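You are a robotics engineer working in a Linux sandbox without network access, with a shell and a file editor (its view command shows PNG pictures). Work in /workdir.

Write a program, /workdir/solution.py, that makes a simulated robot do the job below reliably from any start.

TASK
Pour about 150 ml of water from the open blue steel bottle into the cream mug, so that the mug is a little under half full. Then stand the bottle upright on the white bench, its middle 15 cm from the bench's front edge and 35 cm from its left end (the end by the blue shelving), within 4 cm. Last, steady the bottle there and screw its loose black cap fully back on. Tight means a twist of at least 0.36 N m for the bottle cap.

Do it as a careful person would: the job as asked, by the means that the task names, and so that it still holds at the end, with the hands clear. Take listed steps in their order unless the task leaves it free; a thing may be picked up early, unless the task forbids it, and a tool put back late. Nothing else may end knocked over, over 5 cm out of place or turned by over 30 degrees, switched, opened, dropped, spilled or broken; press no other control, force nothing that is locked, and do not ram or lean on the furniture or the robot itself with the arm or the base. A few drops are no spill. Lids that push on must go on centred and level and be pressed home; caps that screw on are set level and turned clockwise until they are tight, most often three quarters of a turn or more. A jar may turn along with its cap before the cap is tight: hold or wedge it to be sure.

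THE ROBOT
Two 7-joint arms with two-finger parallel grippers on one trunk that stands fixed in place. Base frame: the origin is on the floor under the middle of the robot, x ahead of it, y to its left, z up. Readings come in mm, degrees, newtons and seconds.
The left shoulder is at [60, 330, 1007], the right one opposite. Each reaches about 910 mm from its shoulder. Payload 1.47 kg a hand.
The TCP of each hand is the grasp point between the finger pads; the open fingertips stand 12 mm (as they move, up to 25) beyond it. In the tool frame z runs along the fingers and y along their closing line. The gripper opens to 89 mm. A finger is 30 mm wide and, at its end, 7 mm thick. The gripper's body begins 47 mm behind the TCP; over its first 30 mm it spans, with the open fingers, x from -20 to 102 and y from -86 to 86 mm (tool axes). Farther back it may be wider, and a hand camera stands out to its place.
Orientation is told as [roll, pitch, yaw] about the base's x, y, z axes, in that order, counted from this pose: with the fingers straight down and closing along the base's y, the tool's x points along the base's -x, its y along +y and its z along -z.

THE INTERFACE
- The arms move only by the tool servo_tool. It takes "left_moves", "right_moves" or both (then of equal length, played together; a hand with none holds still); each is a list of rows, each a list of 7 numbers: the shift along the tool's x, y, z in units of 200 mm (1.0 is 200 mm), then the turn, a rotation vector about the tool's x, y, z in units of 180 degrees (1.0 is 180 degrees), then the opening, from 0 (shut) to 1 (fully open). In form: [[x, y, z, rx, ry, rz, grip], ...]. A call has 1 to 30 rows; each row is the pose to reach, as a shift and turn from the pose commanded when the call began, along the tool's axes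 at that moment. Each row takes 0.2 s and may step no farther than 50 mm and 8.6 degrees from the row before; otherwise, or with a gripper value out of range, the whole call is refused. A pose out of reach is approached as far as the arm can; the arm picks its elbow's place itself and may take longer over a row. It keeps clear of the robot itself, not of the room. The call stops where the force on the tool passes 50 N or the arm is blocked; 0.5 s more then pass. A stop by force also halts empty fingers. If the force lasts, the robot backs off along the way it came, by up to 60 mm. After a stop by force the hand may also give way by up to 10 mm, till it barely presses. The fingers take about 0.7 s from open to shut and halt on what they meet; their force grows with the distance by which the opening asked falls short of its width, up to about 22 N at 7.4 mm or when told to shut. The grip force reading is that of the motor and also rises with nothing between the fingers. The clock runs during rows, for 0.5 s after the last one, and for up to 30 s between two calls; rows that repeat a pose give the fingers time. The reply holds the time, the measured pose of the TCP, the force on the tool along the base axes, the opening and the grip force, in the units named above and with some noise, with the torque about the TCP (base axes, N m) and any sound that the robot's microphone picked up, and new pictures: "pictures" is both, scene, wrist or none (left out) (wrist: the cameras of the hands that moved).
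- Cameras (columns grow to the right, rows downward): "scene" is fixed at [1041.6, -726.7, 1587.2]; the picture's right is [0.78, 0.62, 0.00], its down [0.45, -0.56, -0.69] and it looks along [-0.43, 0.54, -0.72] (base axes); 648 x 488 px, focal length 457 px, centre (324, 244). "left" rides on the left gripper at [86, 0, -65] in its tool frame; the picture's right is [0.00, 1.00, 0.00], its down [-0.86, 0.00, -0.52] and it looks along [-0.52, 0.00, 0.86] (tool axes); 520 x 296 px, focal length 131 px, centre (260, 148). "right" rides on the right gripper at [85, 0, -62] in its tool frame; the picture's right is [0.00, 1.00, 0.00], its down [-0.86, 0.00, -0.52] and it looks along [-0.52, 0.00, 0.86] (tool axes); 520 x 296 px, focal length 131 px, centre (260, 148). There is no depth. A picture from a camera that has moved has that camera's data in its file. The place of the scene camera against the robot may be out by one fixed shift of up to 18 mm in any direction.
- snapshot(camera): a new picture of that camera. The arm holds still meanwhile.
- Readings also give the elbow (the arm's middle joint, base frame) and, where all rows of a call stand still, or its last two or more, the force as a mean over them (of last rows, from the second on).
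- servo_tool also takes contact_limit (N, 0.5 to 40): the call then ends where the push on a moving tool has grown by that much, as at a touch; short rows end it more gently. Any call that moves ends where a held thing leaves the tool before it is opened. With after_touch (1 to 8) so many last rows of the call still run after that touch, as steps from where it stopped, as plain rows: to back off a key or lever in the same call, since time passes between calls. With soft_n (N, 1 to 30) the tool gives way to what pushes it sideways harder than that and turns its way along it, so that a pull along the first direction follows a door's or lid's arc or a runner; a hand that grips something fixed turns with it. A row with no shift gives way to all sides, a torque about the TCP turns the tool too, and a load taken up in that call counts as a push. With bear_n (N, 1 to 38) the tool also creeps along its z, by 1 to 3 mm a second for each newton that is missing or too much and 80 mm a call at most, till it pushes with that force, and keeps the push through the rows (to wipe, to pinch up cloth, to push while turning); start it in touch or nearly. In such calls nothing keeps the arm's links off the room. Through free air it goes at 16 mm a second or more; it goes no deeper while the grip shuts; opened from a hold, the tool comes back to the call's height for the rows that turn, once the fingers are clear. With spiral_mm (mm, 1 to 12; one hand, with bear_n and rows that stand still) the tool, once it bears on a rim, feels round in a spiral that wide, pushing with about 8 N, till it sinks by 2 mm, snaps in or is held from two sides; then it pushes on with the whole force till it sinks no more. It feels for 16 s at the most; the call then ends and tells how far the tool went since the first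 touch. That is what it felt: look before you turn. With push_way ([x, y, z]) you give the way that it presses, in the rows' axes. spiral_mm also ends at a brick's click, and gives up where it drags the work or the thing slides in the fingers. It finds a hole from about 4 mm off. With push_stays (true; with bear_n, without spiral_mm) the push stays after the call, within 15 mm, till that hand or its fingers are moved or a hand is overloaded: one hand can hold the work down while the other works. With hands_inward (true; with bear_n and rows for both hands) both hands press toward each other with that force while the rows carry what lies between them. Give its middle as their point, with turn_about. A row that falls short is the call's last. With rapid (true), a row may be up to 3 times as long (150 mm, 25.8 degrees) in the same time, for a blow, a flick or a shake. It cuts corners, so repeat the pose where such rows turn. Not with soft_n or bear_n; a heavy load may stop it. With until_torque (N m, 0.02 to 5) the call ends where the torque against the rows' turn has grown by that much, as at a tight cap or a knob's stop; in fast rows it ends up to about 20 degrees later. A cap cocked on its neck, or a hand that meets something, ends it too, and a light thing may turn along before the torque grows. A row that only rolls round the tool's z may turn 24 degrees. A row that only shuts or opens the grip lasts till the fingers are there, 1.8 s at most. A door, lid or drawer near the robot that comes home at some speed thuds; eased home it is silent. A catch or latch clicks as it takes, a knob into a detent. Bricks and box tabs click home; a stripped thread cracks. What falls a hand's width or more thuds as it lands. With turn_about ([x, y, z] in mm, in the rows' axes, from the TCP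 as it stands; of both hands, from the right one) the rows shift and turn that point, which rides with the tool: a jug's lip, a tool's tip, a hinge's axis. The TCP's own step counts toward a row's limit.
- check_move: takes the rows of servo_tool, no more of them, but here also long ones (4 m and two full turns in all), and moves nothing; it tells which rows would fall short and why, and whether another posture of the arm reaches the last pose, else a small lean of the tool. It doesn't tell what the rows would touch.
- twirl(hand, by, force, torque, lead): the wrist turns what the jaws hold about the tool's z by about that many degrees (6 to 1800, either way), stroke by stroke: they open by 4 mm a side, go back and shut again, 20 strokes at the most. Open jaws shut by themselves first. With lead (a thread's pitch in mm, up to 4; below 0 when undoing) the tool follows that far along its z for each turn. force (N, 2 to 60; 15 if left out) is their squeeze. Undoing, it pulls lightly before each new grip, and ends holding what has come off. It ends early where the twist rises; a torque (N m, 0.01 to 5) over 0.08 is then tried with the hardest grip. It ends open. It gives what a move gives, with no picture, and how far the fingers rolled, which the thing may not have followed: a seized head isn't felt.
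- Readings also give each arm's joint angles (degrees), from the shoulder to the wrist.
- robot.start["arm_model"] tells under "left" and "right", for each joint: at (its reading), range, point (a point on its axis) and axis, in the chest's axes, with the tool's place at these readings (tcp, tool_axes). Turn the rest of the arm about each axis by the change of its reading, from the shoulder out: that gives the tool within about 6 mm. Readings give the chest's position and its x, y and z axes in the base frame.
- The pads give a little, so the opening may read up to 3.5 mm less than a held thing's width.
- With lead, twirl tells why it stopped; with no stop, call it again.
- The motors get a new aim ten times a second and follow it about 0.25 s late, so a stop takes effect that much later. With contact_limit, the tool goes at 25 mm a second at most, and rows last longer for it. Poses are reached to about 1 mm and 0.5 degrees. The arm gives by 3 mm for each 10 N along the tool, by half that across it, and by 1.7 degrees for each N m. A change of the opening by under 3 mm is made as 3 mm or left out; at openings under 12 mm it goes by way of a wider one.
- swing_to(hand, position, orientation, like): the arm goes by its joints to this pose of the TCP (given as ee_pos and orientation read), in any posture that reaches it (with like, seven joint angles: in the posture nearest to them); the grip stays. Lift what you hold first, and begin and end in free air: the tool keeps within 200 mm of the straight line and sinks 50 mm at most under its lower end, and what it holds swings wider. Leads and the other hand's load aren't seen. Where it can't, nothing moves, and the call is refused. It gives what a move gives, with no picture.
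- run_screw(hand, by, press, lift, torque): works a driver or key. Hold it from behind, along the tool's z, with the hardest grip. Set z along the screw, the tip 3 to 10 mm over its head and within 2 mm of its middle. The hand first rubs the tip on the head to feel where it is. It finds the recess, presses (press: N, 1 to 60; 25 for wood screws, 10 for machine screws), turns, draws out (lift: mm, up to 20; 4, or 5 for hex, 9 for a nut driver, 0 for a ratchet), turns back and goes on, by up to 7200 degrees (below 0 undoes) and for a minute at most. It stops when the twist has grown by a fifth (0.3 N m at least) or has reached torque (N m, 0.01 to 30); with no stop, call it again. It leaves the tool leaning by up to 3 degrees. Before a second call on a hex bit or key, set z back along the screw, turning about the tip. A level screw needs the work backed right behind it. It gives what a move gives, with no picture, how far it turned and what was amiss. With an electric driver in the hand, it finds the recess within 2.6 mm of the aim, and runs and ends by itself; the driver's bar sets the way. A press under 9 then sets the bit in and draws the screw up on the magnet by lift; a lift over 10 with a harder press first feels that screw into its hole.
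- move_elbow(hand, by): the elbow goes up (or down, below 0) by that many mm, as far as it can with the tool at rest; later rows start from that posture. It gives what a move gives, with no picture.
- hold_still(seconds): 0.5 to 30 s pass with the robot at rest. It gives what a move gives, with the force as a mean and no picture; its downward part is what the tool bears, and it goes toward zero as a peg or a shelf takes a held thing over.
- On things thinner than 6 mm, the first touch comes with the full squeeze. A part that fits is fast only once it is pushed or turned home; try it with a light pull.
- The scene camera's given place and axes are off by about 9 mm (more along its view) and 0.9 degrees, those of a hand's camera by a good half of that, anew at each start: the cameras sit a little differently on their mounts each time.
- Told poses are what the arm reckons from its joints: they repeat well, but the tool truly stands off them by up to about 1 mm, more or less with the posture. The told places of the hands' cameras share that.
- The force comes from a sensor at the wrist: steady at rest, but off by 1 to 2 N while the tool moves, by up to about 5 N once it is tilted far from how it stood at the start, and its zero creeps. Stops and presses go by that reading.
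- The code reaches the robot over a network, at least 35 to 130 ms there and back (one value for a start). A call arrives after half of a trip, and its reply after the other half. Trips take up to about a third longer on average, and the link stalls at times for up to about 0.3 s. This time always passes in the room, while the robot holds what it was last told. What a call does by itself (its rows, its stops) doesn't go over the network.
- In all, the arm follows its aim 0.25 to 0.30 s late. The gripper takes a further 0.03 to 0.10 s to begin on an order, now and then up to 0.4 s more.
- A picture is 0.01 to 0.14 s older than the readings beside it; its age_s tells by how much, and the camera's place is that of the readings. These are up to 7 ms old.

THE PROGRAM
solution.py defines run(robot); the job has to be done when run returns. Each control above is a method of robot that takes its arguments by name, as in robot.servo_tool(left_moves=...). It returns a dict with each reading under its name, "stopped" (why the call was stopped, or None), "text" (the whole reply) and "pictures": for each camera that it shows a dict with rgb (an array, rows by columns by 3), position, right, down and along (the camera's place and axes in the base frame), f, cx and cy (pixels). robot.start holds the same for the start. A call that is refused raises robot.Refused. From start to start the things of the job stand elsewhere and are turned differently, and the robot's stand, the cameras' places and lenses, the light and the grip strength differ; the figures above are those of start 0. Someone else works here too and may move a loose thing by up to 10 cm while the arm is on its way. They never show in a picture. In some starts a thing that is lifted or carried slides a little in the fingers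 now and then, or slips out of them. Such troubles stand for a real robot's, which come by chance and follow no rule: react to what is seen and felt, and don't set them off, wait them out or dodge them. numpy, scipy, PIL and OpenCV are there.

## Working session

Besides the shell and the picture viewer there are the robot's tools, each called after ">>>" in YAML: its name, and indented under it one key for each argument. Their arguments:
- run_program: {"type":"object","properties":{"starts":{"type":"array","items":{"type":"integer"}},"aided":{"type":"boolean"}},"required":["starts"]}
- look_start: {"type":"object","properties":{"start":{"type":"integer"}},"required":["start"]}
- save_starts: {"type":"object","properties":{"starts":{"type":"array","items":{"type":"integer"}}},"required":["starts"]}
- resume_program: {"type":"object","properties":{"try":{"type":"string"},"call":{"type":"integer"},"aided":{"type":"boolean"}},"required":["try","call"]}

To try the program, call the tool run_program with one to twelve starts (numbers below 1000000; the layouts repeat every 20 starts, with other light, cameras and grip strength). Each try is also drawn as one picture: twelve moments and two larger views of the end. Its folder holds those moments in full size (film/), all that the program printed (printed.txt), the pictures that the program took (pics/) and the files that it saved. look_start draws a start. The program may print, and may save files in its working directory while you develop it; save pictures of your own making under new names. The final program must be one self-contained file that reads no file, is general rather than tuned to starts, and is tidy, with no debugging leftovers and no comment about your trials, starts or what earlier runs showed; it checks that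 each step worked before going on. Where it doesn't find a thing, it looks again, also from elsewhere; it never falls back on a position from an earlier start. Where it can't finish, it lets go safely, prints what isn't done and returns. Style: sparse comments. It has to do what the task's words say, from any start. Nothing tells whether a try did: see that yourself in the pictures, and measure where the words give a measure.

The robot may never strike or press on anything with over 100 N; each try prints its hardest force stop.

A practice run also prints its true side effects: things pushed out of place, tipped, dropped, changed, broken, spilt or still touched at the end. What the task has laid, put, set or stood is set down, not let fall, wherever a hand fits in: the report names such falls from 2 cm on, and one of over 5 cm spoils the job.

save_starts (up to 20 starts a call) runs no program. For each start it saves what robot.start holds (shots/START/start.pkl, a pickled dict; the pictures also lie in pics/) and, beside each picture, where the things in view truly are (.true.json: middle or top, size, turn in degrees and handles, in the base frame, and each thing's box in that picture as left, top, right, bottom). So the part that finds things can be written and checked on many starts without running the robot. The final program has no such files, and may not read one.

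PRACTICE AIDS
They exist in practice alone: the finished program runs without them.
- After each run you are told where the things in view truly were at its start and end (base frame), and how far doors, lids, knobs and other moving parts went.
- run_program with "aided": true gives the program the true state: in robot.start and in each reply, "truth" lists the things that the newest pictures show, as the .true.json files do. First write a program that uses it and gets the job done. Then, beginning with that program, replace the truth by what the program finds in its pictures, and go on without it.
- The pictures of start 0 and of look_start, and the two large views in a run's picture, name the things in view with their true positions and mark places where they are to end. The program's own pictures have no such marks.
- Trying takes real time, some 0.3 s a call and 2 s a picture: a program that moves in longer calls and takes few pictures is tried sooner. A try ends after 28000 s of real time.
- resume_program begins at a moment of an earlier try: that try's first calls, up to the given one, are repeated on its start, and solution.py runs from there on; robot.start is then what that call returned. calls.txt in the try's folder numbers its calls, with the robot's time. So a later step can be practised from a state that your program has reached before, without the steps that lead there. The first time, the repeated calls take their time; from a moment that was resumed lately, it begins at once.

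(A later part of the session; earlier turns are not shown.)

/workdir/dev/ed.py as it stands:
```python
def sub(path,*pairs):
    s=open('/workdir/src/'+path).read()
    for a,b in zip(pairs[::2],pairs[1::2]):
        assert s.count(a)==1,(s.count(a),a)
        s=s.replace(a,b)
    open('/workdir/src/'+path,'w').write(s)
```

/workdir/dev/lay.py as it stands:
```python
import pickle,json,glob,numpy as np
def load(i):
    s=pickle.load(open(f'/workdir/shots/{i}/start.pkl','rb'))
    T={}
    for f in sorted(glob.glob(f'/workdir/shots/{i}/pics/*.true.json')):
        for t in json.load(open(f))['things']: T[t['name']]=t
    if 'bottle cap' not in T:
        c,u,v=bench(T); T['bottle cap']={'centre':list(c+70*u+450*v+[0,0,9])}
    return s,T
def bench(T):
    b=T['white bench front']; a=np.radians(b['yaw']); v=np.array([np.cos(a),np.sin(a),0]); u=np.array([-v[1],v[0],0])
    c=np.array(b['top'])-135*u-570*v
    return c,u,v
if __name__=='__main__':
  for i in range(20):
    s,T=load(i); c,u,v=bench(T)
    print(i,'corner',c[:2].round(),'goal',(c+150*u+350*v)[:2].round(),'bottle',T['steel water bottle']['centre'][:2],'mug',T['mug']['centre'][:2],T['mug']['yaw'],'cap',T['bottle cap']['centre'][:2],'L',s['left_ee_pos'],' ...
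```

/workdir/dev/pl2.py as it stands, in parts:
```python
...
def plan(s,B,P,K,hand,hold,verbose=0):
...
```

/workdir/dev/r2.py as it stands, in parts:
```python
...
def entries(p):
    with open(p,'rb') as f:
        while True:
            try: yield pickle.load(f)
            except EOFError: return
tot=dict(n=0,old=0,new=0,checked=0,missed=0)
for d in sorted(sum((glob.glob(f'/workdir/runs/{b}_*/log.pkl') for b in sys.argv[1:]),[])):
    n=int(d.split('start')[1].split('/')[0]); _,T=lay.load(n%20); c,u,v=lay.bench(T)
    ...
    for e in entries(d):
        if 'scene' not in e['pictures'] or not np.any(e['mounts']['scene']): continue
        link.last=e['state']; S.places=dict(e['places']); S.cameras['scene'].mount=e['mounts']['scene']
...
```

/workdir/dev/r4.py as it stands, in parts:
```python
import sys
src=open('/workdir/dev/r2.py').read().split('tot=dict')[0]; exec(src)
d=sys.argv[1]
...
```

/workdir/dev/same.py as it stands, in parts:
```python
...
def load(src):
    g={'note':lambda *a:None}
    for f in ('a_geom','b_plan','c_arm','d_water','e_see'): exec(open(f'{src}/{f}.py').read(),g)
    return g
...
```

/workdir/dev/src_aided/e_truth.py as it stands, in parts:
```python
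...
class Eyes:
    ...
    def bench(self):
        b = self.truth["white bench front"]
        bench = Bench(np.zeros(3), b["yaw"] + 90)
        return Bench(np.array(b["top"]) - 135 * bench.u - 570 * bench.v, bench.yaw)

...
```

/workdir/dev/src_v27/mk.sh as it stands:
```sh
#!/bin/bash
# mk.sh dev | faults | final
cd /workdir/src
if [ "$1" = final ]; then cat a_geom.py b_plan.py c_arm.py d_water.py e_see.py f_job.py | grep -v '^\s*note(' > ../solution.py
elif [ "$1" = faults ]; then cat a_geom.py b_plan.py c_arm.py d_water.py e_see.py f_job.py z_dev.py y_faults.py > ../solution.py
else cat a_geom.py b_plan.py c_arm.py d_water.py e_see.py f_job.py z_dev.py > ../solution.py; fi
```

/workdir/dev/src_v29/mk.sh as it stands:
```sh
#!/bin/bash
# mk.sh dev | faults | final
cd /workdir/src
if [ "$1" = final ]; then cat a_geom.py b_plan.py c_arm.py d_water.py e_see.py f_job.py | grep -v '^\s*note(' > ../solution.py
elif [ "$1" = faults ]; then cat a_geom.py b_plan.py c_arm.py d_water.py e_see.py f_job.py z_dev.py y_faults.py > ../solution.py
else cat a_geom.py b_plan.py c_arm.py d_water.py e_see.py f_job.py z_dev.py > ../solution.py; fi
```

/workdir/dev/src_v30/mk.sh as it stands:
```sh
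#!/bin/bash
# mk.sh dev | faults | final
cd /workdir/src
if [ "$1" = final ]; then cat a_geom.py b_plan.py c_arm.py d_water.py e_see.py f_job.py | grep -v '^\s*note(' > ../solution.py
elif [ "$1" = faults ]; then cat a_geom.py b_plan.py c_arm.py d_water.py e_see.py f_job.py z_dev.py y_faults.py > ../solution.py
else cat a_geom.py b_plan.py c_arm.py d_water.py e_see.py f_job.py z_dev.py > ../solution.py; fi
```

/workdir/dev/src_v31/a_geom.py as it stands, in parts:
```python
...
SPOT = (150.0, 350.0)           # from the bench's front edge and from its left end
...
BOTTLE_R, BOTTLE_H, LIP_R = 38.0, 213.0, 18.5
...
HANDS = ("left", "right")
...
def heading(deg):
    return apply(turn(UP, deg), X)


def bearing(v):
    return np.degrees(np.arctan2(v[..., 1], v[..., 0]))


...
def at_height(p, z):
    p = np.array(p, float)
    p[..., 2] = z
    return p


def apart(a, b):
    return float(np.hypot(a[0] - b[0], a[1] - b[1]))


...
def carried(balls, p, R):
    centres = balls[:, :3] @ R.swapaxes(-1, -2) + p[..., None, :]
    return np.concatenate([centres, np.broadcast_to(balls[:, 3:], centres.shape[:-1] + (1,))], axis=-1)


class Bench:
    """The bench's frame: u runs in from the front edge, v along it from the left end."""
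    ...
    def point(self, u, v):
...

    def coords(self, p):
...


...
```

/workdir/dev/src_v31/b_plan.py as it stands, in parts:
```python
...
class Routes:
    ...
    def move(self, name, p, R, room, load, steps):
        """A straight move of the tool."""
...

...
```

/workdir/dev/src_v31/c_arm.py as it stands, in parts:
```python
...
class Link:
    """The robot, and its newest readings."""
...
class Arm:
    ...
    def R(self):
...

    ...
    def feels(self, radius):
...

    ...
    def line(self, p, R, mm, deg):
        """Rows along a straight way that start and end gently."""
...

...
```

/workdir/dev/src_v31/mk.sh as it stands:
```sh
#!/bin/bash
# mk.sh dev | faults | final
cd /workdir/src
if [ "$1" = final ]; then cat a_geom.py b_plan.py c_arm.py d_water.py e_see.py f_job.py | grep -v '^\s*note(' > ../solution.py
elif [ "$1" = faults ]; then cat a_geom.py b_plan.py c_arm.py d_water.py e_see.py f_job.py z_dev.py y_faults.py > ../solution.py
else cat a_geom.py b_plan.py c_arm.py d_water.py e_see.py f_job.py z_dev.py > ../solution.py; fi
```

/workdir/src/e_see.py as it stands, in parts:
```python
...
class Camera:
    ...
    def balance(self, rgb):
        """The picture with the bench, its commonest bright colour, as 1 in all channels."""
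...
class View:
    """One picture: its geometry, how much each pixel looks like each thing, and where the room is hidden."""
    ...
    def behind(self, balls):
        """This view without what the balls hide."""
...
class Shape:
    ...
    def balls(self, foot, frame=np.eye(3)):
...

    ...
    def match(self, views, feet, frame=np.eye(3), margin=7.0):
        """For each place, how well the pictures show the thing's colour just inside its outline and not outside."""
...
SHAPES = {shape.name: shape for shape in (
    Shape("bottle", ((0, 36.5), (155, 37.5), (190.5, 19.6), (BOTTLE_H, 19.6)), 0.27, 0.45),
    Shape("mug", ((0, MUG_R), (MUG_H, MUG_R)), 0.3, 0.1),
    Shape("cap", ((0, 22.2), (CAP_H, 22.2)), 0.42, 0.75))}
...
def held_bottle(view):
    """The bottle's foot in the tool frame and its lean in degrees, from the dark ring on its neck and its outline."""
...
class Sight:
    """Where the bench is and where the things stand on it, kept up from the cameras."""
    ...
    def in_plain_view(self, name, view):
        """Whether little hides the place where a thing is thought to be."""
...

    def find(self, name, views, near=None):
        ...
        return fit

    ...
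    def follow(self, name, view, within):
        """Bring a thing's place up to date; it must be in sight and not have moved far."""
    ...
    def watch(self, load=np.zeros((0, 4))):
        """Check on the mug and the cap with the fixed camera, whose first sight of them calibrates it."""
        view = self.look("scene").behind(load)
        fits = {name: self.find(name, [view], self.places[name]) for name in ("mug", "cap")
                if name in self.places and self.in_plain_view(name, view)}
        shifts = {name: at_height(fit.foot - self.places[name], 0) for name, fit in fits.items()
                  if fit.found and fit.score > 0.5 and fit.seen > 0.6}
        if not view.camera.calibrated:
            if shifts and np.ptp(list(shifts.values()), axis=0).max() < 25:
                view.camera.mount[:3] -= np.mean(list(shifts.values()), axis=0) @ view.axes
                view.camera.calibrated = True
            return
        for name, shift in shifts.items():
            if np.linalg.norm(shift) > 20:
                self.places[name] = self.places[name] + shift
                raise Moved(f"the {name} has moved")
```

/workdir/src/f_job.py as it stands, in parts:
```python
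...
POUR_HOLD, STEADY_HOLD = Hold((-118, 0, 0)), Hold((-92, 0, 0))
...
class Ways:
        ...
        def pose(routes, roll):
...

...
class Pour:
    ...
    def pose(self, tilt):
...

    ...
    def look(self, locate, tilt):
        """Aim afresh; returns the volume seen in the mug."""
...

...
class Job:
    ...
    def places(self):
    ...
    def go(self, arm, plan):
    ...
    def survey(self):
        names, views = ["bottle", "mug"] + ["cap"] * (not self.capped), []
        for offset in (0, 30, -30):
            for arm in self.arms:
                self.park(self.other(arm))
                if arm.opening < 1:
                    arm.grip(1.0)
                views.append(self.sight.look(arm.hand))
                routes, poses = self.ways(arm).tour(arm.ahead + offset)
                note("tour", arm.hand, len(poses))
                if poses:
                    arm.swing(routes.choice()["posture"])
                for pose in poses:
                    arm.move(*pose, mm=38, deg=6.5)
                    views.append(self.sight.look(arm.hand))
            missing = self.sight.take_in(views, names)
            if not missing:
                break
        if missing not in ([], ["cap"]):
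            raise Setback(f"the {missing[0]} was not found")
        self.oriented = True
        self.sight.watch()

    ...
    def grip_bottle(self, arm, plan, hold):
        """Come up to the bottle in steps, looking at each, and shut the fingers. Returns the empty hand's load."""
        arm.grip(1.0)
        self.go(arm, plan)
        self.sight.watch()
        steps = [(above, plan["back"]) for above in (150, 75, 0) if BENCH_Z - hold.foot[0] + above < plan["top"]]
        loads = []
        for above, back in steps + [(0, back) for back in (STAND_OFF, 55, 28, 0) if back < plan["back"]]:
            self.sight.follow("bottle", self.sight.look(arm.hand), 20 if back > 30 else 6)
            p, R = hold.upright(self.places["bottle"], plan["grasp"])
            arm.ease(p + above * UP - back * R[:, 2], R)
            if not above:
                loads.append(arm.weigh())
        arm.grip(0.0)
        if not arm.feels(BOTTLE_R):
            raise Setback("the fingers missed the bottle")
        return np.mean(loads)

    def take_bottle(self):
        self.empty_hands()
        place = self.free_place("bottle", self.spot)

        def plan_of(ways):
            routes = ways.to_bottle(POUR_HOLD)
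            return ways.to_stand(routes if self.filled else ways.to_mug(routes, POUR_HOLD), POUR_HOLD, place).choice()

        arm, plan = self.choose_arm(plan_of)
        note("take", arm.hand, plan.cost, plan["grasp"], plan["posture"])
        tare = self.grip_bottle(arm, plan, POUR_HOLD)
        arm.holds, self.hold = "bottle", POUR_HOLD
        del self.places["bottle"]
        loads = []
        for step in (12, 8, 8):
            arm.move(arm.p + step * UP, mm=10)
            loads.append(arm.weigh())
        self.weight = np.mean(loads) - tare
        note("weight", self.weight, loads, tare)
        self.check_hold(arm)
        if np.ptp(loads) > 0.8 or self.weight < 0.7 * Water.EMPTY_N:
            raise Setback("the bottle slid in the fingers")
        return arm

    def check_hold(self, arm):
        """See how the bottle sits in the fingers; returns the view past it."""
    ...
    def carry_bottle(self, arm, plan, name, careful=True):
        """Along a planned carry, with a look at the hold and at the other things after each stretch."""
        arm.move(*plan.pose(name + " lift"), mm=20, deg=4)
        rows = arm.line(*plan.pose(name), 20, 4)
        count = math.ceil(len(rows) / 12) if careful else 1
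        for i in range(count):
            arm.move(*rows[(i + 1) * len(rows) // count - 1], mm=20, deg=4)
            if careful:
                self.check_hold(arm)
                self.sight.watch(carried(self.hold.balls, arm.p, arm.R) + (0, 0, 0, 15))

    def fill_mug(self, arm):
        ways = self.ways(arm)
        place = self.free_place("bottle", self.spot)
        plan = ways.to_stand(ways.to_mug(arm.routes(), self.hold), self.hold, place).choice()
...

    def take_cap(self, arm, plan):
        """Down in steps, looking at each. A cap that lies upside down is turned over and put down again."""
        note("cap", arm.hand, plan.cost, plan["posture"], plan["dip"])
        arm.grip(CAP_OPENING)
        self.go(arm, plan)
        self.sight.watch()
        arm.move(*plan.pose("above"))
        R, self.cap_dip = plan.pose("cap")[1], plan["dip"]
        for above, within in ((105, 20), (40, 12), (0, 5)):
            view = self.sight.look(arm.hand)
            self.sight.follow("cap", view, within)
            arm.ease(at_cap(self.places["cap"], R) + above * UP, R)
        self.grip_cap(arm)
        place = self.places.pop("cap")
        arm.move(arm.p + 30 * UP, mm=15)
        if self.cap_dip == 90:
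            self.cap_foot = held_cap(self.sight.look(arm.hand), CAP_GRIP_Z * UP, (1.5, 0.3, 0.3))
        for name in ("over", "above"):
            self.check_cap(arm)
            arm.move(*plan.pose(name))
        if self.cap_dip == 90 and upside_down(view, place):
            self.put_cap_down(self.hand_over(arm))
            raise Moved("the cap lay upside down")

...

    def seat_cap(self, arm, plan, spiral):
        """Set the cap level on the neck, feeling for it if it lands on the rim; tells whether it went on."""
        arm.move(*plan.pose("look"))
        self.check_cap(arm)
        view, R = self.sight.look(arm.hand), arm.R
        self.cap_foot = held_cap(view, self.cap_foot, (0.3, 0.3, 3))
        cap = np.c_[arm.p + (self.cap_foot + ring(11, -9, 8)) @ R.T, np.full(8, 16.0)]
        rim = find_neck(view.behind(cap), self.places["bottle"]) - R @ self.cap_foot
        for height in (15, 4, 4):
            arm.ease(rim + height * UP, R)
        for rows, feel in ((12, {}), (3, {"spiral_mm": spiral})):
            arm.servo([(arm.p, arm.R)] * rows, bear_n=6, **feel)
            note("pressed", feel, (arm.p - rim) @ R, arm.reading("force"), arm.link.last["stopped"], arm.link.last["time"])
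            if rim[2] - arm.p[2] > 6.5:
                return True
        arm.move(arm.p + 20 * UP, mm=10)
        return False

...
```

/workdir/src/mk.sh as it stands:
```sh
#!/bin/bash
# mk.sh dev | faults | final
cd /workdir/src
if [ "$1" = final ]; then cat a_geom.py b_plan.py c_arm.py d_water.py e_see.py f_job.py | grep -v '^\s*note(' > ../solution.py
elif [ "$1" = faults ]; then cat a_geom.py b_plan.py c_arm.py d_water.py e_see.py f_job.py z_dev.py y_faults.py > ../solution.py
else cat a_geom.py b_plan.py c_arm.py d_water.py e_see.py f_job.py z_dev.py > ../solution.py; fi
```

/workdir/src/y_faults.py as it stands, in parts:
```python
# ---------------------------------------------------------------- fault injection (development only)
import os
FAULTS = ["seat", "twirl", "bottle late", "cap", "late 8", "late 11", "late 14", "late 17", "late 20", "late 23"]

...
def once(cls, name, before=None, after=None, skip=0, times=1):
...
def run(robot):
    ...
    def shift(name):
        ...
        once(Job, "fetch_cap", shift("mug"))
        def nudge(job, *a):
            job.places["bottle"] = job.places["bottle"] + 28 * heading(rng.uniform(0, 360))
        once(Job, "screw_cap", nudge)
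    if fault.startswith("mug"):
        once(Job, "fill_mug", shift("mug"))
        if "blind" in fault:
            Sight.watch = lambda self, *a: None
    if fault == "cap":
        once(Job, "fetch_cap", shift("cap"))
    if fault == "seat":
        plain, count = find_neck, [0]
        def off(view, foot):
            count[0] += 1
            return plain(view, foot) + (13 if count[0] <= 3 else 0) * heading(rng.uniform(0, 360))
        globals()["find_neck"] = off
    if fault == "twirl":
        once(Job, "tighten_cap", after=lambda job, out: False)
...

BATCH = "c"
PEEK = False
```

```bash
cd /workdir/dev; cat > r7.py <<'E'
import sys,collections
src=open('/workdir/dev/r2.py').read().split('tot=dict')[0]; exec(src)
rng=np.random.default_rng(0); C=collections.defaultdict(lambda:np.zeros(7,int))
for d in sorted(sum((glob.glob(f'/workdir/runs/{b}_*/log.pkl') for b in sys.argv[1:]),[])):
    n=int(d.split('start')[1].split('/')[0]); _,T=lay.load(n%20); c,u,v=lay.bench(T)
    link=Link(types.SimpleNamespace(start=st)); arms=[Arm(link,h) for h in HANDS]; S=Sight(link,arms); S.bench=Bench(c,float(bearing(u)))
    for e in entries(d):
        cam=list(e['pictures'])[0]; link.last=e['state']; S.places=dict(e['places']); S.cameras[cam].mount=e['mounts'][cam]; arm=S.arms.get(cam)
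        if e['tag']=='survey': S.cameras[cam].balance(e['pictures'][cam]['rgb'].astype(np.float32)); continue
        if not np.any(e['mounts'][cam]) or e['tag'] in('peek','seat_cap'): continue
        view=View(e['pictures'][cam],S.cameras[cam],np.vstack([a.balls() for a in arms]),arm and (arm.p,arm.R))
        tag=e['tag']
        if tag=='check_hold':
            if arm.R[2,0]<0.95: continue
            f=held_bottle(view); view=view.behind(SHAPES['bottle'].balls(f.foot,f.frame))
        if cam=='scene':
            for a in arms:
                if a.feels(BOTTLE_R) and 'bottle' not in S.places: view=view.behind(carried(POUR_HOLD.balls,a.p,a.R)+(0,0,0,15))
        for name in ('mug','cap'):
            if name not in S.places or (tag,name)==('take_cap','cap'): continue
            k=C[tag,name]; k[0]+=1; true=S.places[name]
            if S.in_plain_view(name,view):
                k[1]+=1; f=S.find(name,[view],true)
                if f.found and f.seen>.6:
                    k[2]+=1
                    if apart(f.foot,true)>14: k[3]+=apart(f.foot,true)>20; print('FALSE',d[14:-8],tag,name,e['state']['time'],f.foot,true,round(f.score,2),round(f.support,2),round(f.seen,2),flush=True)
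            for _ in range(100):
                p=true+rng.uniform(40,100)*heading(rng.uniform(0,360))
                if 50<S.bench.coords(p)[0]<220 and all(apart(p,q)>85 for m,q in S.places.items() if m!=name): break
            S.places[name]=p
            if S.in_plain_view(name,view):
                k[4]+=1; f=S.find(name,[view],p)
                if f.found and f.seen>.6 and apart(f.foot,p)>20:
                    k[5]+=1
                    if apart(f.foot,true)>20: k[6]+=1; print('WRONG',d[14:-8],tag,name,e['state']['time'],f.foot,true,round(f.score,2),round(f.support,2),round(f.seen,2),flush=True)
            S.places[name]=true
print('n plain found false | plain moved wrong')
for k in sorted(C): print(k,C[k])
E
(OMP_NUM_THREADS=1 python3 r7.py 034 030 > r7a.txt 2>&1 &) ; OMP_NUM_THREADS=1 timeout 560 python3 r7.py 029 > r7b.txt 2>&1; sleep 45; cat r7a.txt r7b.txt | cut -c1-150
```

```text
n plain found false | plain moved wrong
('check_hold', 'cap') [76  1  1  0  4  1  0]
('check_hold', 'mug') [76  1  1  0 14  0  0]
('grip_bottle', 'cap') [96 14 11  0 15  8  0]
('grip_bottle', 'mug') [187  43  35   0  46  30   0]
('screw_cap', 'mug') [14  1  1  0  1  1  0]
('set_bottle_down', 'cap') [18  0  0  0  0  0  0]
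('set_bottle_down', 'mug') [18  2  1  0  2  1  0]
('take_cap', 'mug') [56 15 15  0 10 10  0]
('watch', 'cap') [78 47 47  0 47 42  0]
('watch', 'mug') [92 89 89  0 89 88  0]
FALSE 029_start5036 check_hold mug 195.9 [ 146. -807.  760.] [ 157. -788.  760.] 0.67 0.73 1.0
WRONG 029_start5036 check_hold mug 195.9 [ 145. -808.  760.] [ 157. -788.  760.] 0.68 0.73 1.0
FALSE 029_start5036 set_bottle_down mug 203.8 [ 146. -811.  760.] [ 157. -788.  760.] 0.48 0.68 1.0
WRONG 029_start5036 set_bottle_down mug 203.8 [ 144. -814.  760.] [ 157. -788.  760.] 0.49 0.69 1.0
FALSE 029_start5036 grip_bottle mug 254.2 [ 149. -802.  760.] [ 157. -788.  760.] 0.37 0.63 1.0
WRONG 029_start5036 grip_bottle mug 254.2 [ 146. -808.  760.] [ 157. -788.  760.] 0.41 0.63 1.0
FALSE 029_start5036 grip_bottle mug 259.2 [ 147. -806.  760.] [ 157. -788.  760.] 0.3 0.52 1.0
WRONG 029_start5036 grip_bottle mug 259.2 [ 131. -838.  760.] [ 157. -788.  760.] 0.4 0.45 1.0
FALSE 029_start5036 grip_bottle mug 264.4 [ 149. -802.  760.] [ 157. -788.  760.] 0.4 0.57 1.0
WRONG 029_start5036 grip_bottle mug 264.4 [ 146. -807.  760.] [ 157. -788.  760.] 0.42 0.56 1.0
FALSE 029_start5036 grip_bottle mug 267.4 [ 148. -804.  760.] [ 157. -788.  760.] 0.42 0.61 1.0
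WRONG 029_start5036 grip_bottle mug 267.4 [ 139. -818.  760.] [ 157. -788.  760.] 0.47 0.57 1.0
FALSE 029_start5036 grip_bottle mug 270.3 [ 149. -802.  760.] [ 157. -788.  760.] 0.41 0.55 1.0
WRONG 029_start5036 grip_bottle mug 270.3 [ 142. -812.  760.] [ 157. -788.  760.] 0.47 0.55 1.0
FALSE 029_start5036 screw_cap mug 320.1 [ 149. -804.  760.] [ 157. -788.  760.] 0.37 0.62 1.0
WRONG 029_start5036 screw_cap mug 320.1 [ 146. -809.  760.] [ 157. -788.  760.] 0.38 0.61 1.0
n plain found false | plain moved wrong
('check_hold', 'cap') [72  6  6  0  3  3  0]
('check_hold', 'mug') [72  4  4  1  4  2  1]
('grip_bottle', 'cap') [72 15 14  0 21 11  0]
('grip_bottle', 'mug') [153  49  40   1  49  35   5]
('screw_cap', 'mug') [12  2  2  0  2  2  1]
('set_bottle_down', 'cap') [12  0  0  0  1  0  0]
('set_bottle_down', 'mug') [12  2  1  1  1  1  1]
('take_cap', 'mug') [60 11 11  0  8  7  0]
('watch', 'cap') [78 45 45  0 50 40  0]
('watch', 'mug') [92 88 88  0 80 79  0]
```

```bash
cd /workdir/src; PYTHONPATH=/workdir/dev python3 - <<'E'
from ed import sub
sub('e_see.py','''        shifts = {name: at_height(fit.foot - self.places[name], 0) for name, fit in fits.items()
                  if fit.found and fit.score > 0.5 and fit.seen > 0.6}
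''','''        shifts = {name: at_height(fit.foot - self.places[name], 0) for name, fit in fits.items()
                  if fit.found and fit.seen > 0.6}
''')
sub('f_job.py','''        self.go(arm, plan)
        self.sight.watch()
        steps =''','''        self.go(arm, plan)
        steps =''','''if back < plan["back"]]:
            self.sight.follow("bottle"''','''if back < plan["back"]]:
            self.sight.watch()
            self.sight.follow("bottle"''','''        """Along a planned carry, with a look at the hold and at the other things after each stretch."""
        arm.move(*plan.pose(name + " lift"), mm=20, deg=4)
        rows = arm.line(*plan.pose(name), 20, 4)
        count = math.ceil(len(rows) / 12) if careful else 1
        for i in range(count):
            arm.move(*rows[(i + 1) * len(rows) // count - 1], mm=20, deg=4)
            if careful:
                self.check_hold(arm)
                self.sight.watch(carried(self.hold.balls, arm.p, arm.R) + (0, 0, 0, 15))
''','''        """Along a planned carry, with a look at the hold and at the other things after each stretch."""
        def stretch(pose):
            arm.move(*pose, mm=20, deg=4)
            if careful:
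                self.check_hold(arm)
                self.sight.watch(carried(self.hold.balls, arm.p, arm.R) + (0, 0, 0, 15))

        stretch(plan.pose(name + " lift"))
        rows = arm.line(*plan.pose(name), 20, 4)
        count = math.ceil(len(rows) / 12) if careful else 1
        for i in range(count):
            stretch(rows[(i + 1) * len(rows) // count - 1])
''','''        self.go(arm, plan)
        self.sight.watch()
        arm.move(*plan.pose("above"))
''','''        self.go(arm, plan)
        self.sight.watch()
        arm.move(*plan.pose("above"))
''','''        for above, within in ((105, 20), (40, 12), (0, 5)):
            view = self.sight.look(arm.hand)
''','''        for above, within in ((105, 20), (40, 12), (0, 5)):
            self.sight.watch()
            view = self.sight.look(arm.hand)
''')
E
./mk.sh dev; cd ../dev; (OMP_NUM_THREADS=1 python3 fuzz.py mug,cap 0 10 | cut -c1-150 > f1.txt &) ; OMP_NUM_THREADS=1 python3 fuzz.py mug,cap0 10 20 | cut -c1-150 > f2.txt; sleep 20; cat f1.txt f2.txt | cut -c1-3 | sort | uniq -c; grep BAD f1.txt f2.txt
```

```text
     40 ok 
```

```bash
cd /workdir/src; PYTHONPATH=/workdir/dev python3 - <<'E'
from ed import sub
sub('y_faults.py','''FAULTS = ["seat", "twirl", "bottle late", "cap", "late 8", "late 11", "late 14", "late 17", "late 20", "late 23"]''',
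'''FAULTS = ["perch 5", "perch 45", "perch 25", "step 3", "step 6", "step 10"]''','''    if fault == "cap":
''','''    if fault.startswith("perch"):
        plain_stand, count = Job.stand_bottle, [0]
        def stand(job, arm, place, careful=True):
            count[0] += 1
            if count[0] == 1:
                place = job.places.pop("cap") + float(fault[6:]) * heading(rng.uniform(0, 360) if fault != "perch 45" else job.sight.bench.yaw + 40)
            plain_stand(job, arm, place, careful)
        Job.stand_bottle = stand
    if fault.startswith("step"):
        once(Sight, "watch", lambda sight, *a: shift("mug")(types.SimpleNamespace(places=sight.places, sight=sight, spot=sight.bench.point(*SPOT))), skip=int(fault[5:]))
    if fault == "cap":
''','import os\n','import os, types\n','BATCH = "c"','BATCH = "d"')
E
./mk.sh faults
```

```text
(no output)
```

>>> run_program:
  starts: [7012,7003,7008,7006,7013,7010]
  aided: true

```text
start 7012: the program ran to its end; ended at 402 s after 291 calls; force stops 0; side effects: none; picture: runs/035_start7012/film.png
truly, at the start (base frame, mm): steel water bottle middle [662.0, 56.0, 866.0], turned -137.0 degrees; mug middle [556.0, -268.0, 807.0], turned 56.0 degrees; white bench front top [635.0, -20.0, 760.0], turned -90.0 degrees; bottle cap middle [570.0, 100.0, 769.0], turned -90.0 degrees
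truly, at the end (base frame, mm): steel water bottle middle [648.0, 200.0, 866.0], turned -124.0 degrees; mug middle [556.0, -268.0, 807.0], turned 56.0 degrees; white bench front top [635.0, -20.0, 760.0], turned -90.0 degrees; bottle cap middle [648.0, 200.0, 968.0], turned -29.0 degrees; nail brush middle [805.0, 200.0, 777.0], turned -66.0 degrees; sponge middle [808.0, 340.0, 776.0]; sticker backing card middle [815.0, 60.0, 761.0], turned -90.0 degrees; detector switch middle [868.0, 50.0, 796.0], slid to 0.0 (shut 0.0, open 16.0)
truly, parts that move: detector switch slides from 0 (shut) to 16 (open) mm: 0 at the start, 0 to 0 on the way, 0 at the end; boot tongue turns from 0 (shut) to 75 (open) degrees: -0 at the start, -0 to -0 on the way, -0 at the end; count key slides from 0 (shut) to 6 (open) mm: -0 at the start, -0 to -0 on the way, -0 at the end
FAULT step 6
Setback: the mug has moved.
Done: about 150 ml poured.

start 7003: the program ran to its end; ended at 478 s after 362 calls; force stops 0; side effects: none; picture: runs/035_start7003/film.png
truly, at the start (base frame, mm): steel water bottle middle [645.0, -23.0, 866.0], turned -150.0 degrees; mug middle [660.0, -174.0, 807.0], turned -39.0 degrees; white bench front top [635.0, -20.0, 760.0], turned -90.0 degrees; bottle cap middle [570.0, 100.0, 769.0], turned -90.0 degrees
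truly, at the end (base frame, mm): steel water bottle middle [656.0, 206.0, 866.0], turned -93.0 degrees; mug middle [660.0, -174.0, 807.0], turned -39.0 degrees; white bench front top [635.0, -20.0, 760.0], turned -90.0 degrees; bottle cap middle [656.0, 206.0, 967.0], turned 19.0 degrees; nail brush middle [805.0, 200.0, 777.0], turned -66.0 degrees; sponge middle [808.0, 340.0, 776.0]; sticker backing card middle [815.0, 60.0, 761.0], turned -90.0 degrees; detector switch middle [868.0, 50.0, 796.0], slid to 0.0 (shut 0.0, open 16.0)
truly, parts that move: detector switch slides from 0 (shut) to 16 (open) mm: 0 at the start, 0 to 0 on the way, 0 at the end; boot tongue turns from 0 (shut) to 75 (open) degrees: -0 at the start, -0 to -0 on the way, -0 at the end
FAULT perch 45
Setback: the bottle slid in the fingers.
Setback: the bottle did not meet the bench.
Done: about 153 ml poured.

start 7008: the program ran to its end; ended at 374 s after 274 calls; force stops 0; side effects: none; picture: runs/035_start7008/film.png
truly, at the start (base frame, mm): steel water bottle middle [519.0, 1.0, 866.0], turned -174.0 degrees; mug middle [513.0, -269.0, 807.0], turned -154.0 degrees; white bench front top [585.0, -20.0, 760.0], turned -90.0 degrees
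truly, at the end (base frame, mm): steel water bottle middle [601.0, 203.0, 866.0], turned -141.0 degrees; mug middle [513.0, -269.0, 807.0], turned -154.0 degrees; white bench front top [585.0, -20.0, 760.0], turned -90.0 degrees; bottle cap middle [601.0, 203.0, 968.0], turned 19.0 degrees; nail brush middle [755.0, 200.0, 777.0], turned -66.0 degrees; sponge middle [758.0, 340.0, 776.0]; sticker backing card middle [765.0, 60.0, 761.0], turned -90.0 degrees; detector switch middle [818.0, 50.0, 796.0], slid to 0.0 (shut 0.0, open 16.0)
truly, parts that move: detector switch slides from 0 (shut) to 16 (open) mm: 0 at the start, 0 to 0 on the way, 0 at the end; boot tongue turns from 0 (shut) to 75 (open) degrees: -0 at the start, -0 to -0 on the way, -0 at the end; count key slides from 0 (shut) to 6 (open) mm: -0 at the start, -0 to -0 on the way, -0 at the end
FAULT step 3
Setback: the mug has moved.
Done: about 149 ml poured.

start 7006: the program ran to its end; ended at 436 s after 344 calls; force stops 0; side effects: none; picture: runs/035_start7006/film.png
truly, at the start (base frame, mm): steel water bottle middle [564.0, -194.0, 866.0], turned 103.0 degrees; mug middle [666.0, -200.0, 807.0], turned 89.0 degrees; white bench front top [635.0, -70.0, 760.0], turned -90.0 degrees
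truly, at the end (base frame, mm): steel water bottle middle [650.0, 149.0, 866.0], turned 144.0 degrees; mug middle [666.0, -200.0, 807.0], turned 89.0 degrees; white bench front top [635.0, -70.0, 760.0], turned -90.0 degrees; bottle cap middle [650.0, 149.0, 968.0], turned 23.0 degrees; nail brush middle [805.0, 150.0, 777.0], turned -66.0 degrees; sponge middle [808.0, 290.0, 776.0]; sticker backing card middle [815.0, 10.0, 761.0], turned -90.0 degrees; detector switch middle [868.0, 0.0, 796.0], slid to 0.0 (shut 0.0, open 16.0)
truly, parts that move: boot tongue turns from 0 (shut) to 75 (open) degrees: -0 at the start, -0 to -0 on the way, -0 at the end; detector switch slides from 0 (shut) to 16 (open) mm: 0 at the start, 0 to 0 on the way, 0 at the end
FAULT perch 25
Setback: the bottle did not meet the bench.
Done: about 146 ml poured.

start 7013: the program ran to its end; ended at 387 s after 303 calls; force stops 0; side effects: none; picture: runs/035_start7013/film.png
truly, at the start (base frame, mm): steel water bottle middle [633.0, -191.0, 866.0], turned -10.0 degrees; mug middle [509.0, -178.0, 807.0], turned -4.0 degrees; white bench front top [585.0, -70.0, 760.0], turned -90.0 degrees; bottle cap middle [520.0, 50.0, 769.0], turned -90.0 degrees
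truly, at the end (base frame, mm): steel water bottle middle [589.0, 151.0, 866.0], turned -26.0 degrees; mug middle [509.0, -178.0, 807.0], turned -4.0 degrees; white bench front top [585.0, -70.0, 760.0], turned -90.0 degrees; bottle cap middle [589.0, 151.0, 968.0], turned 15.0 degrees; nail brush middle [755.0, 150.0, 777.0], turned -66.0 degrees; sponge middle [758.0, 290.0, 776.0]; sticker backing card middle [765.0, 10.0, 761.0], turned -90.0 degrees
truly, parts that move: detector switch slides from 0 (shut) to 16 (open) mm: 0 at the start, 0 to 0 on the way, 0 at the end; boot tongue turns from 0 (shut) to 75 (open) degrees: -0 at the start, -0 to -0 on the way, -0 at the end; count key slides from 0 (shut) to 6 (open) mm: -0 at the start, -0 to -0 on the way, -0 at the end; zero key slides from 0 (shut) to 6 (open) mm: -0 at the start, -0 to -0 on the way, -0 at the end
FAULT perch 5
Setback: the bottle did not meet the bench.
Done: about 144 ml poured.

start 7010: the program ran to its end; ended at 330 s after 259 calls; force stops 0; side effects: none; picture: runs/035_start7010/film.png
truly, at the start (base frame, mm): steel water bottle middle [638.0, -61.0, 866.0], turned -3.0 degrees; mug middle [644.0, -201.0, 807.0], turned 168.0 degrees; white bench front top [635.0, 30.0, 760.0], turned -90.0 degrees
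truly, at the end (base frame, mm): steel water bottle middle [655.0, 252.0, 866.0], turned 29.0 degrees; mug middle [644.0, -201.0, 807.0], turned 168.0 degrees; white bench front top [635.0, 30.0, 760.0], turned -90.0 degrees; bottle cap middle [655.0, 252.0, 968.0], turned -22.0 degrees; nail brush middle [805.0, 250.0, 777.0], turned -66.0 degrees; sponge middle [808.0, 390.0, 776.0]; sticker backing card middle [815.0, 110.0, 761.0], turned -90.0 degrees; detector switch middle [868.0, 100.0, 796.0], slid to 0.0 (shut 0.0, open 16.0)
truly, parts that move: boot tongue turns from 0 (shut) to 75 (open) degrees: -0 at the start, -0 to -0 on the way, -0 at the end; detector switch slides from 0 (shut) to 16 (open) mm: 0 at the start, 0 to 0 on the way, 0 at the end; count key slides from 0 (shut) to 6 (open) mm: -0 at the start, -0 to -0 on the way, -0 at the end; zero key slides from 0 (shut) to 6 (open) mm: -0 at the start, -0 to -0 on the way, -0 at the end
FAULT step 10
Setback: the mug has moved.
Done: about 149 ml poured.
```

```bash
cd /workdir/dev; cat > r8.py <<'E'
import sys
src=open('/workdir/dev/r2.py').read().split('tot=dict')[0]; exec(src)
E={'mug':[],'cap':[]}; N=0
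for d in sorted(sum((glob.glob(f'/workdir/runs/{b}_*/log.pkl') for b in sys.argv[1:]),[])):
    n=int(d.split('start')[1].split('/')[0]); _,T=lay.load(n%20); c,u,v=lay.bench(T)
    link=Link(types.SimpleNamespace(start=st)); arms=[Arm(link,h) for h in HANDS]; S=Sight(link,arms); S.bench=Bench(c,float(bearing(u)))
    for e in entries(d):
        if 'scene' not in e['pictures'] or not np.any(e['mounts']['scene']): continue
        link.last=e['state']; S.places=dict(e['places']); S.cameras['scene'].mount=e['mounts']['scene']; N+=1
        view=View(e['pictures']['scene'],S.cameras['scene'],np.vstack([a.balls() for a in arms]))
        for a in arms:
            if a.feels(BOTTLE_R) and 'bottle' not in S.places: view=view.behind(carried(POUR_HOLD.balls,a.p,a.R)+(0,0,0,15))
        for name in ('mug','cap'):
            if name in S.places and S.in_plain_view(name,view):
                f=S.find(name,[view],S.places[name])
                if f.found and f.seen>.6:
                    E[name].append(apart(f.foot,S.places[name]))
                    if E[name][-1]>11: print(d[14:-8],name,e['state']['time'],f.foot,S.places[name],round(f.score,2),round(f.support,2),round(f.seen,2))
                else: print('not found',d[14:-8],name,e['state']['time'],f.foot,S.places[name],round(f.score,2),round(f.support,2),round(f.seen,2))
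print(N,{k:(len(v),np.percentile(v,(50,90,99))) for k,v in E.items()})
E
python3 r8.py 035; grep -h footing /workdir/runs/035_*/notes.txt; cd ../src; ./mk.sh dev
```

```text
035_start7008 mug 73.0 [ 531. -264.  760.] [ 567. -313.  760.] 0.68 0.59 1.0
035_start7010 mug 196.8 [ 662. -206.  760.] [ 675. -266.  760.] 0.66 0.67 1.0
035_start7010 cap 201.8 [562. 164. 760.] [570. 151. 760.] 0.65 1.0 1.0
035_start7010 cap 220.1 [562. 164. 760.] [570. 151. 760.] 0.8 1.0 1.0
035_start7010 cap 222.6 [562. 164. 760.] [570. 151. 760.] 0.8 1.0 1.0
035_start7010 cap 229.2 [562. 164. 760.] [570. 152. 760.] 0.79 1.0 1.0
035_start7010 cap 233.1 [562. 164. 760.] [570. 152. 760.] 0.67 1.0 1.0
035_start7012 cap 68.6 [575. 111. 760.] [570. 100. 760.] 0.66 1.0 1.0
035_start7012 mug 73.1 [ 540. -292.  760.] [ 545. -282.  760.] 0.68 0.93 0.87
035_start7012 cap 73.1 [575. 111. 760.] [570. 100. 760.] 0.64 1.0 1.0
035_start7012 mug 77.7 [ 541. -293.  760.] [ 545. -282.  760.] 0.69 0.9 0.81
035_start7012 cap 77.7 [575. 111. 760.] [570. 100. 760.] 0.63 1.0 1.0
035_start7012 mug 83.4 [ 540. -292.  760.] [ 545. -282.  760.] 0.68 0.9 0.88
035_start7012 cap 83.4 [575. 111. 760.] [570. 100. 760.] 0.63 1.0 1.0
035_start7012 mug 87.4 [ 540. -292.  760.] [ 545. -282.  760.] 0.69 0.9 0.88
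035_start7012 cap 87.4 [575. 111. 760.] [570. 100. 760.] 0.56 1.0 1.0
035_start7012 mug 91.1 [ 540. -292.  760.] [ 551. -227.  760.] 0.68 0.92 0.88
035_start7012 cap 91.1 [575. 111. 760.] [570. 100. 760.] 0.34 1.0 1.0
035_start7012 cap 102.5 [575. 111. 760.] [570. 100. 760.] 0.65 1.0 1.0
035_start7012 cap 106.9 [575. 111. 760.] [570. 100. 760.] 0.65 1.0 1.0
035_start7012 cap 111.4 [575. 111. 760.] [570. 100. 760.] 0.62 1.0 1.0
035_start7012 cap 117.1 [575. 111. 760.] [570. 100. 760.] 0.62 1.0 1.0
035_start7012 cap 120.9 [575. 111. 760.] [570. 100. 760.] 0.54 1.0 1.0
not found 035_start7012 cap 124.6 [576. -36. 760.] [570. 100. 760.] 0.22 0.73 0.19
not found 035_start7012 mug 137.6 [ 542. -292.  760.] [ 540. -292.  760.] 0.67 0.99 0.47
035_start7012 cap 137.6 [575. 111. 760.] [570. 100. 760.] 0.37 1.0 1.0
035_start7012 cap 140.6 [575. 111. 760.] [570. 100. 760.] 0.75 1.0 1.0
035_start7012 cap 143.6 [575. 111. 760.] [570. 100. 760.] 0.76 1.0 1.0
035_start7012 cap 247.7 [575. 111. 760.] [570. 100. 760.] 0.76 1.0 1.0
035_start7012 mug 251.6 [ 541. -293.  760.] [ 546. -283.  760.] 0.71 0.97 0.66
035_start7012 cap 251.6 [575. 111. 760.] [570. 100. 760.] 0.51 1.0 1.0
035_start7012 mug 274.7 [ 540. -292.  760.] [ 546. -283.  760.] 0.78 0.97 1.0
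035_start7012 mug 288.0 [ 540. -292.  760.] [ 546. -283.  760.] 0.78 0.96 1.0
161 {'mug': (148, array([ 3.,  5., 61.])), 'cap': (69, array([ 4., 12., 15.]))}
   footing True True [601.8  125.91 778.31] 0.42
   footing True True [601.68 125.83 778.31] 0.48
   footing True True [567.48 241.06 760.48] 1.44
   footing True True [654.65 203.94 761.39] 2.32
   footing True True [561.93  28.83 779.28] 0.5
   footing True True [625.07 -77.84 761.1 ] 0.97
   footing True True [653.47 152.66 762.5 ] 1.17
   footing True True [601.97 204.95 760.58] 0.85
   footing True True [652.91 252.87 760.63] 0.78
   footing True True [652.41 201.2  761.15] 0.55
   footing True True [525.23  46.77 778.06] 0.52
   footing True True [591.24 151.61 759.8 ] 0.05
```

```bash
cd /workdir/dev; python3 - <<'E'
import glob,re,numpy as np
out=[]
for f in sorted(glob.glob('/workdir/runs/0[123]*/notes.txt')):
    P={}
    for l in open(f):
        m=re.match(r'\s+find (mug|cap) (\d+) \[([^\]]*)\].*True',l)
        if m: P.setdefault((m[1],int(m[2])>1),np.array(m[3].split(),float)[:2])
        if l.startswith('take') or 'costs' in l: break
    if len(P)==4:
        a,b=[P[n,False]-P[n,True] for n in('mug','cap')]; out.append((np.linalg.norm(a-b),np.linalg.norm((a+b)/2),f[14:-10]))
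o=np.array([x[:2] for x in out]); print(len(o),np.percentile(o,(50,90,97,100),axis=0).T); print(sorted(out)[-5:])
E
```

```text
114 [[ 4.08215504 10.16374373 14.96766256 27.55303976]
 [18.49630084 34.53545637 41.09679524 44.71052952]]
[(np.float64(14.498099875500921), np.float64(11.333213357208042), '027_start5009'), (np.float64(15.267874770248833), np.float64(37.502657239187734), '031_start6036'), (np.float64(16.65307779360923), np.float64(28.608282891498433), '027_start5006'), (np.float64(24.326317024983457), np.float64(36.837638700112166), '035_start7012'), (np.float64(27.553039759707083), np.float64(18.0696790231592), '019_start1016')]
```

```bash
cd /workdir/src; PYTHONPATH=/workdir/dev python3 - <<'E'
from ed import sub
sub('e_see.py','axis=0).max() < 25:','axis=0).max() < 35:','if np.linalg.norm(shift) > 20:','if np.linalg.norm(shift) > 30:')
E
./mk.sh dev
```

```text
(no output)
```

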